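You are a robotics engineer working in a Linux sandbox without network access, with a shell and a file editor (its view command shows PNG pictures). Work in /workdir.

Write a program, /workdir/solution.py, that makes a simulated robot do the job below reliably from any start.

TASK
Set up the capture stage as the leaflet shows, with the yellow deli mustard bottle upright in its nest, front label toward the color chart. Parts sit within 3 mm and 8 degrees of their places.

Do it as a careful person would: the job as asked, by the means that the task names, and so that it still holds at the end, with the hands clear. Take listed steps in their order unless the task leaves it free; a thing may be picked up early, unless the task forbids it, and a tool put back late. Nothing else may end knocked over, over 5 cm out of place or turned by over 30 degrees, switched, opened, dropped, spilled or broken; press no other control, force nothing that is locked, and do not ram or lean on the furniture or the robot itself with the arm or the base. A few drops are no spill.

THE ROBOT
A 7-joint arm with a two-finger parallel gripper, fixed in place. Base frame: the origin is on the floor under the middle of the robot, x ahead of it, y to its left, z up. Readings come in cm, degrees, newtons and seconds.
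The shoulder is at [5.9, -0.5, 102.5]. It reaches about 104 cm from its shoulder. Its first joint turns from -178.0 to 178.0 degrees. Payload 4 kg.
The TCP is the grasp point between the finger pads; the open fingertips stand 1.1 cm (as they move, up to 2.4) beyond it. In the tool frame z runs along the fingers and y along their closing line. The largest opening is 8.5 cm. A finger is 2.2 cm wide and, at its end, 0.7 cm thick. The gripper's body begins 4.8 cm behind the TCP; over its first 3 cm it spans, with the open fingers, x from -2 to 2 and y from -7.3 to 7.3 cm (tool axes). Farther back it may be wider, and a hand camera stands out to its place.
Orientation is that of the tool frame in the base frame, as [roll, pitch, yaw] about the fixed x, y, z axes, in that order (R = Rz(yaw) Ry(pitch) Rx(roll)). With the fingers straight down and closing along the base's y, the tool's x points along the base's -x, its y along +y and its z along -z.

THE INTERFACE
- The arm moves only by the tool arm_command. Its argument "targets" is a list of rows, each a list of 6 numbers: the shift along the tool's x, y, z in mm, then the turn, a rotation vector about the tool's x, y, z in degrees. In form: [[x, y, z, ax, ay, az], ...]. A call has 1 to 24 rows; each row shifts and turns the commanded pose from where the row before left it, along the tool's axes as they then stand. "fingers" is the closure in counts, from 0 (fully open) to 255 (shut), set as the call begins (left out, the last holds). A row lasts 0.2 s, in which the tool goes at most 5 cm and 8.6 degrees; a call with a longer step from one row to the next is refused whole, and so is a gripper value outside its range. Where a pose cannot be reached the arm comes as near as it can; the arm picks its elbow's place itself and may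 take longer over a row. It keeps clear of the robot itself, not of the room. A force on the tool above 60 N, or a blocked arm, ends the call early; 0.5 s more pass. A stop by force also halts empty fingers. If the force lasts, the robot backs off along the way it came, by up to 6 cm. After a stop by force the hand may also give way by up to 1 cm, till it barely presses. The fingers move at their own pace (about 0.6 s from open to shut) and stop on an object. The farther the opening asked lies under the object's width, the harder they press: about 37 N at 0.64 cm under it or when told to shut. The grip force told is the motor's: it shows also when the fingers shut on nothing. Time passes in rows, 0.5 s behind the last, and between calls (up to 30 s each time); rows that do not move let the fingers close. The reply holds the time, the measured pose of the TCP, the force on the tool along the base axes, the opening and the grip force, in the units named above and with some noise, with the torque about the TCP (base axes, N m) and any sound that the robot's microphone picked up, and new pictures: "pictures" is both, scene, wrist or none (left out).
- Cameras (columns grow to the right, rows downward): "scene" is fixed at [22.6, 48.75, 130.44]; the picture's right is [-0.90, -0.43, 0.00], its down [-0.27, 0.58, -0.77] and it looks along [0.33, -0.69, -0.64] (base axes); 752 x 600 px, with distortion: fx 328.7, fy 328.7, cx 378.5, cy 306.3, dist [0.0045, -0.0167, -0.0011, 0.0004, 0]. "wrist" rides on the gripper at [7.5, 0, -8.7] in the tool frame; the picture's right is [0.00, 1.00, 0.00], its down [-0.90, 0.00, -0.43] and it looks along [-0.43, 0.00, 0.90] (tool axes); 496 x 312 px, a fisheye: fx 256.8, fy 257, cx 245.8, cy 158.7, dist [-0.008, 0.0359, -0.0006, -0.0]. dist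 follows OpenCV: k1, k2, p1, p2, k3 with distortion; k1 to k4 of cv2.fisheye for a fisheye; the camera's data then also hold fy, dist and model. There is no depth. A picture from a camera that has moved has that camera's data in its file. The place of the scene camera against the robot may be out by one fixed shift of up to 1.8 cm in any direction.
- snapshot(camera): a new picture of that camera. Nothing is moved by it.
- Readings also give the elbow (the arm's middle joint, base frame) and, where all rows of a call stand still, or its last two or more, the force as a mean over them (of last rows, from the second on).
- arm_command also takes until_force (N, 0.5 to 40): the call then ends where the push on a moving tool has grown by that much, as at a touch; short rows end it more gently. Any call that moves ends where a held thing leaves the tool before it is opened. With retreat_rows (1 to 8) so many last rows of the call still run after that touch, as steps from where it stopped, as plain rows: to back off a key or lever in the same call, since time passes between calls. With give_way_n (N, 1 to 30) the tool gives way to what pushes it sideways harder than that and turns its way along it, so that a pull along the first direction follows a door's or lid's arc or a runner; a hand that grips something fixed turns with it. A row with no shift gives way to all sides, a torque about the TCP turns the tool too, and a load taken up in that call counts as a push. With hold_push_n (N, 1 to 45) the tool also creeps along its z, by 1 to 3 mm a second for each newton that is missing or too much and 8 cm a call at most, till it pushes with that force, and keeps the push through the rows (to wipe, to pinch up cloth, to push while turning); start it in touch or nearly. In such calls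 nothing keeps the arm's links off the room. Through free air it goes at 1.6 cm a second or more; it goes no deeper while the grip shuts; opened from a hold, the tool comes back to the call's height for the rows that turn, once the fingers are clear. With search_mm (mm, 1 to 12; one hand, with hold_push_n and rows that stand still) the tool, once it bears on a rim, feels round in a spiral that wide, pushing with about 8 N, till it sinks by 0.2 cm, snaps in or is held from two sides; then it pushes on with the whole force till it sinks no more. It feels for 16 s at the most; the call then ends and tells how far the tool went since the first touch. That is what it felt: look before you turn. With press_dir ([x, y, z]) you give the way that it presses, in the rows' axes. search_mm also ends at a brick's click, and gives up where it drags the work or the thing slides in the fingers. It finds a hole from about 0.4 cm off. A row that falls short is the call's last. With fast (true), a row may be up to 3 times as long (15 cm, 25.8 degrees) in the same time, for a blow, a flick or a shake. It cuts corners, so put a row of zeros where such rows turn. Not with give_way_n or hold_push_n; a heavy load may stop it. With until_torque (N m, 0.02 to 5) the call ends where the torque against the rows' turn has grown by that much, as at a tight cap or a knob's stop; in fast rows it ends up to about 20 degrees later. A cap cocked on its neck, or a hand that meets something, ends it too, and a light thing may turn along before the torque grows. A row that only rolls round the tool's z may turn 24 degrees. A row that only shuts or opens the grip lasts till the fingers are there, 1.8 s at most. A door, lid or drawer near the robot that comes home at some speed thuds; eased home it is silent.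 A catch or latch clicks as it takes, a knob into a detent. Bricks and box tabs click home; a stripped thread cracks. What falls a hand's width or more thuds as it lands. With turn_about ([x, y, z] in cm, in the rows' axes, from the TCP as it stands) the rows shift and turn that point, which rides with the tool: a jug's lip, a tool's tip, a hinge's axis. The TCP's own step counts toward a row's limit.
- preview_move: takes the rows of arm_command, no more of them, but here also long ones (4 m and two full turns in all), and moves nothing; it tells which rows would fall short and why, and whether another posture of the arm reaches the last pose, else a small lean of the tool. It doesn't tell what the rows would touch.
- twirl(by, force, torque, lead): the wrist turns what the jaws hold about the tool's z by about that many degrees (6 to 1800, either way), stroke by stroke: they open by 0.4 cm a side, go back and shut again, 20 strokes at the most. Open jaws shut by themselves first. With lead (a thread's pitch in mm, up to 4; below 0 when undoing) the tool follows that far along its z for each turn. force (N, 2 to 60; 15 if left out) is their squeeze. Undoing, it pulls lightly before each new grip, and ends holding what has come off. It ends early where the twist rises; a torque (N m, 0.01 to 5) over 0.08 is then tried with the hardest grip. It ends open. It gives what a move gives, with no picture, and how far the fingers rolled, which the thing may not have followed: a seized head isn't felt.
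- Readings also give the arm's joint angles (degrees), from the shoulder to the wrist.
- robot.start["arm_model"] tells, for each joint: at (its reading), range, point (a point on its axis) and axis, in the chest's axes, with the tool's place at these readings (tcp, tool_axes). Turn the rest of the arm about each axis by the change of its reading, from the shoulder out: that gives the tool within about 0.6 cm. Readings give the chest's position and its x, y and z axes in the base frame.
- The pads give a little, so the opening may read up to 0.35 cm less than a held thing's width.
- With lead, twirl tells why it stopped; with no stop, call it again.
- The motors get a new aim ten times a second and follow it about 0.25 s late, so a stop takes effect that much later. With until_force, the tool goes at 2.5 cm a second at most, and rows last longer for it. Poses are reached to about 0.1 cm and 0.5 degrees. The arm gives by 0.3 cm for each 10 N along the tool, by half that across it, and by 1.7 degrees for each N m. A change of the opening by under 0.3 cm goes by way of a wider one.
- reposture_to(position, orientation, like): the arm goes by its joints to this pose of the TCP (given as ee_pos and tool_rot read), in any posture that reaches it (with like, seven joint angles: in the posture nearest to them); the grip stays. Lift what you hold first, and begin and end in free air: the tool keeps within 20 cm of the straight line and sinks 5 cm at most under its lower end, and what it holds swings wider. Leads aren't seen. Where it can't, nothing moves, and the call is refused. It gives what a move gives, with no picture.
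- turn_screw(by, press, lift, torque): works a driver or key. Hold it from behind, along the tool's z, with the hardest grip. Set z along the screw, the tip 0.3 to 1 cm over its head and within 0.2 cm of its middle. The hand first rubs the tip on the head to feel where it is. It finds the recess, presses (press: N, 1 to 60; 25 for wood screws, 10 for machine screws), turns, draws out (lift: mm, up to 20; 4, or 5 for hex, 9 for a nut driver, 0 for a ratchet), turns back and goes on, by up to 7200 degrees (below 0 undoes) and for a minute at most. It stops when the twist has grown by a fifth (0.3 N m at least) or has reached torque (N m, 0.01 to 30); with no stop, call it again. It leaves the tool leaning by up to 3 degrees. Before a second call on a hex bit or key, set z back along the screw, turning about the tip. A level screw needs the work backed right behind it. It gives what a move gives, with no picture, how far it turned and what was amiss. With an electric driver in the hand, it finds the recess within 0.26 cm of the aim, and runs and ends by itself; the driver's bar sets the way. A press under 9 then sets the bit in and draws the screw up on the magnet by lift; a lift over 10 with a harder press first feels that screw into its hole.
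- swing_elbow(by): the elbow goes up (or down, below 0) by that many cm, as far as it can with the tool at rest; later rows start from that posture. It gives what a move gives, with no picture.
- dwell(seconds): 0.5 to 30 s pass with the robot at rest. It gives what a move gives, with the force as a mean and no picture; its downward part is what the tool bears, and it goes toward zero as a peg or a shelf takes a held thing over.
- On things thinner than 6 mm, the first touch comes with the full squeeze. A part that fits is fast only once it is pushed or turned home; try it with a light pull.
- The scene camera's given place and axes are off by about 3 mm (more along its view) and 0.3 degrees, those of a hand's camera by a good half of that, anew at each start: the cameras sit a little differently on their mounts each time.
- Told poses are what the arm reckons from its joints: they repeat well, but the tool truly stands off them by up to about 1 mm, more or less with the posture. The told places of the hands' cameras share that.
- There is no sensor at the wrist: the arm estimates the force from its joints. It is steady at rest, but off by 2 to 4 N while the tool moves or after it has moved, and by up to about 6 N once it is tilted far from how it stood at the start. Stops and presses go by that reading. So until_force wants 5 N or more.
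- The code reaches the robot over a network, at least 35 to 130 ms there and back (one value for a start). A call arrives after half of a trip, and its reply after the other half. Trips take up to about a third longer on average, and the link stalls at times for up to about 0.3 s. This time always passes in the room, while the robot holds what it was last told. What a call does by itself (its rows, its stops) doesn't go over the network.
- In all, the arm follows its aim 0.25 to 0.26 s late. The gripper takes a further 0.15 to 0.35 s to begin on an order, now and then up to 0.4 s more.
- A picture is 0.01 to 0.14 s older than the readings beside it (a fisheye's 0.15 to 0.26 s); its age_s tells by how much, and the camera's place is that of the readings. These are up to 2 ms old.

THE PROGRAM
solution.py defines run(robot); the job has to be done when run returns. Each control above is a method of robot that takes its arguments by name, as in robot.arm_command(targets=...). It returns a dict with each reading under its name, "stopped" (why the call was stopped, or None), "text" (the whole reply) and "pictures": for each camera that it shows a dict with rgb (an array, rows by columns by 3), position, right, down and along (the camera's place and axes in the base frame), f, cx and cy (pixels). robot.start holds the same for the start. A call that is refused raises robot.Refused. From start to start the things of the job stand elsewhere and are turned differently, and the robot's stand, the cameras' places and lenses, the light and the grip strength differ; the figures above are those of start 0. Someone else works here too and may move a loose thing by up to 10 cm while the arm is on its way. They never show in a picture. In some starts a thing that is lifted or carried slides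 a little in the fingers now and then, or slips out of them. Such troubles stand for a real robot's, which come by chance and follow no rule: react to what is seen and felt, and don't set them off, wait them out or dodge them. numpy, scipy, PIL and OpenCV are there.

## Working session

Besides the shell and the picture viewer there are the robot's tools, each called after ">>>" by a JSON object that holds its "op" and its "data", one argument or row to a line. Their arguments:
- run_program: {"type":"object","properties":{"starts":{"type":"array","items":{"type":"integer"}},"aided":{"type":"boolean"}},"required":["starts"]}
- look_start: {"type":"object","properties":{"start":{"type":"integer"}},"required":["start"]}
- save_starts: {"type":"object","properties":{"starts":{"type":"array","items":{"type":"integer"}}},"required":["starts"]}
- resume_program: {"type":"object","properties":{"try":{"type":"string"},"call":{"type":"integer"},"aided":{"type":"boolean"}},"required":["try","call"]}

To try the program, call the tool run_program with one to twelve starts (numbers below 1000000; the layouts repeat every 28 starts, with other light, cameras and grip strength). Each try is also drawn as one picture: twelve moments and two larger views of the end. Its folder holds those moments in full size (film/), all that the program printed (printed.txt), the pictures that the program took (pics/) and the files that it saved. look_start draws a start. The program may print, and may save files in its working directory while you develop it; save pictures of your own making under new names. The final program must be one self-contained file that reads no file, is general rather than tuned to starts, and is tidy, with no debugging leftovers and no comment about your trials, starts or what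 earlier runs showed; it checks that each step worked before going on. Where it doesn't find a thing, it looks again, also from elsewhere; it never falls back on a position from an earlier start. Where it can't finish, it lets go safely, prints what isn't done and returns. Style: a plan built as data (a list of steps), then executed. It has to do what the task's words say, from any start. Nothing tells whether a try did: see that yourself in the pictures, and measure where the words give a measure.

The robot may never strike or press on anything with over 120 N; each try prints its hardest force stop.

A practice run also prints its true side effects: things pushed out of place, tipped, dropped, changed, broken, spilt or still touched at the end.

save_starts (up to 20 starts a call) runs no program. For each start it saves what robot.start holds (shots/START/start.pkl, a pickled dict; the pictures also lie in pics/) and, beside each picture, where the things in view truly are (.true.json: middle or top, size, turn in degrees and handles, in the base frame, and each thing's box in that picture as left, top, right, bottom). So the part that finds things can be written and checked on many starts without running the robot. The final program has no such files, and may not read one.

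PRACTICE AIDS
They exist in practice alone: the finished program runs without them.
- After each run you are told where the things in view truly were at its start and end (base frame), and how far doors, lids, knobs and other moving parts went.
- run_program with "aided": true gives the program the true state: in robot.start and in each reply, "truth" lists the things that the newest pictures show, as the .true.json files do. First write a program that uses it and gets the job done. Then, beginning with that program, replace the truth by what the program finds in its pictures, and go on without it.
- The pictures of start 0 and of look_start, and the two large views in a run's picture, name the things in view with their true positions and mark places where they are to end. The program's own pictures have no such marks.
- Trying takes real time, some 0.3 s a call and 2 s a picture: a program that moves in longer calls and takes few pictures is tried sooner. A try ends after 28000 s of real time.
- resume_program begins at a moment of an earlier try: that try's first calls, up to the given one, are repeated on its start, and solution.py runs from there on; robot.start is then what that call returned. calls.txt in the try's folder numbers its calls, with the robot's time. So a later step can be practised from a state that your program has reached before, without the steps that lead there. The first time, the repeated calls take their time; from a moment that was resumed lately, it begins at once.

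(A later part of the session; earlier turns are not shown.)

View /workdir/runs/042_start179/film.png

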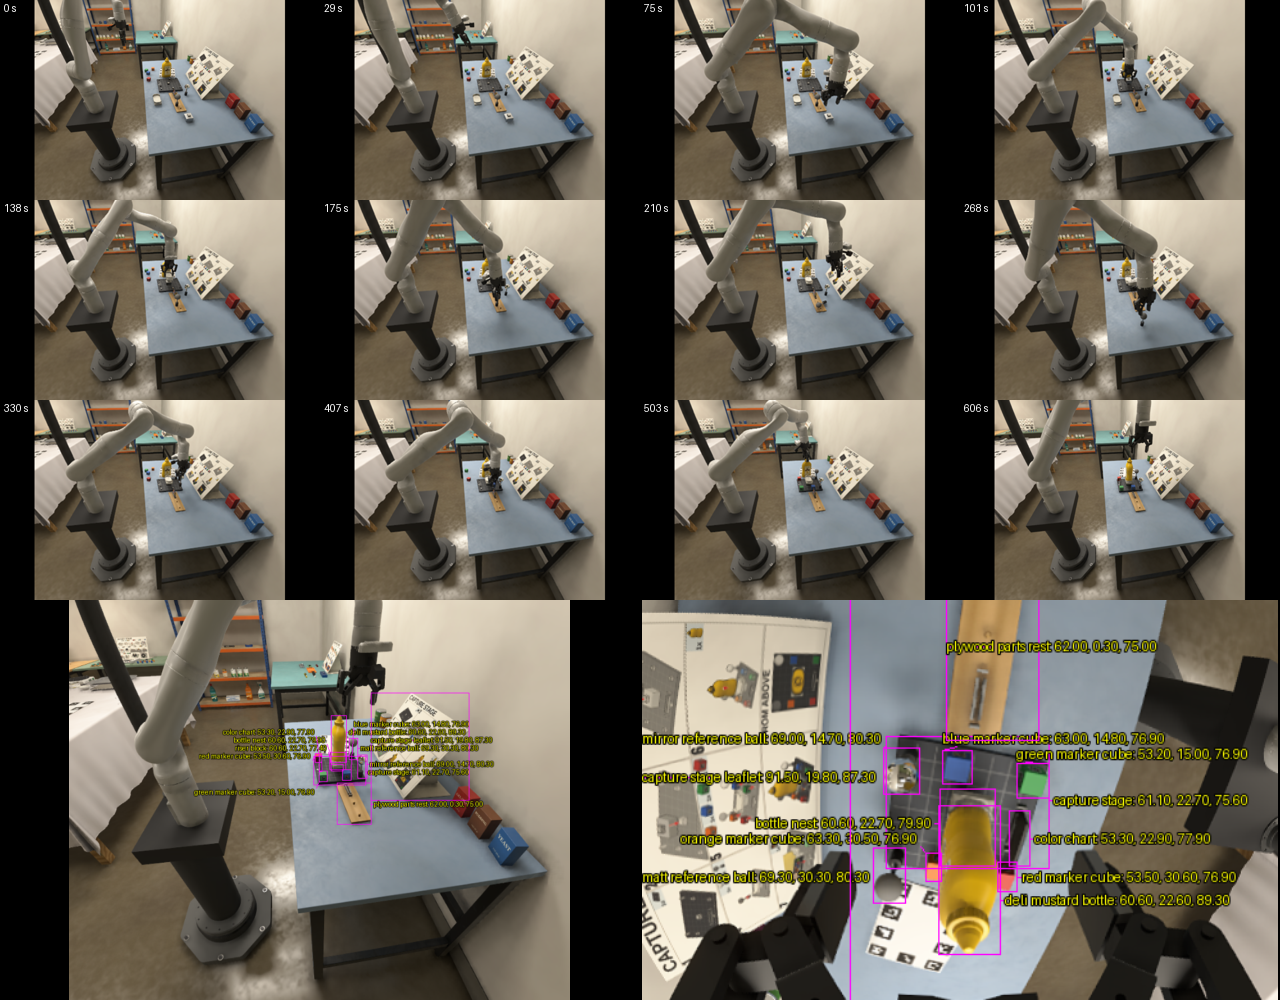

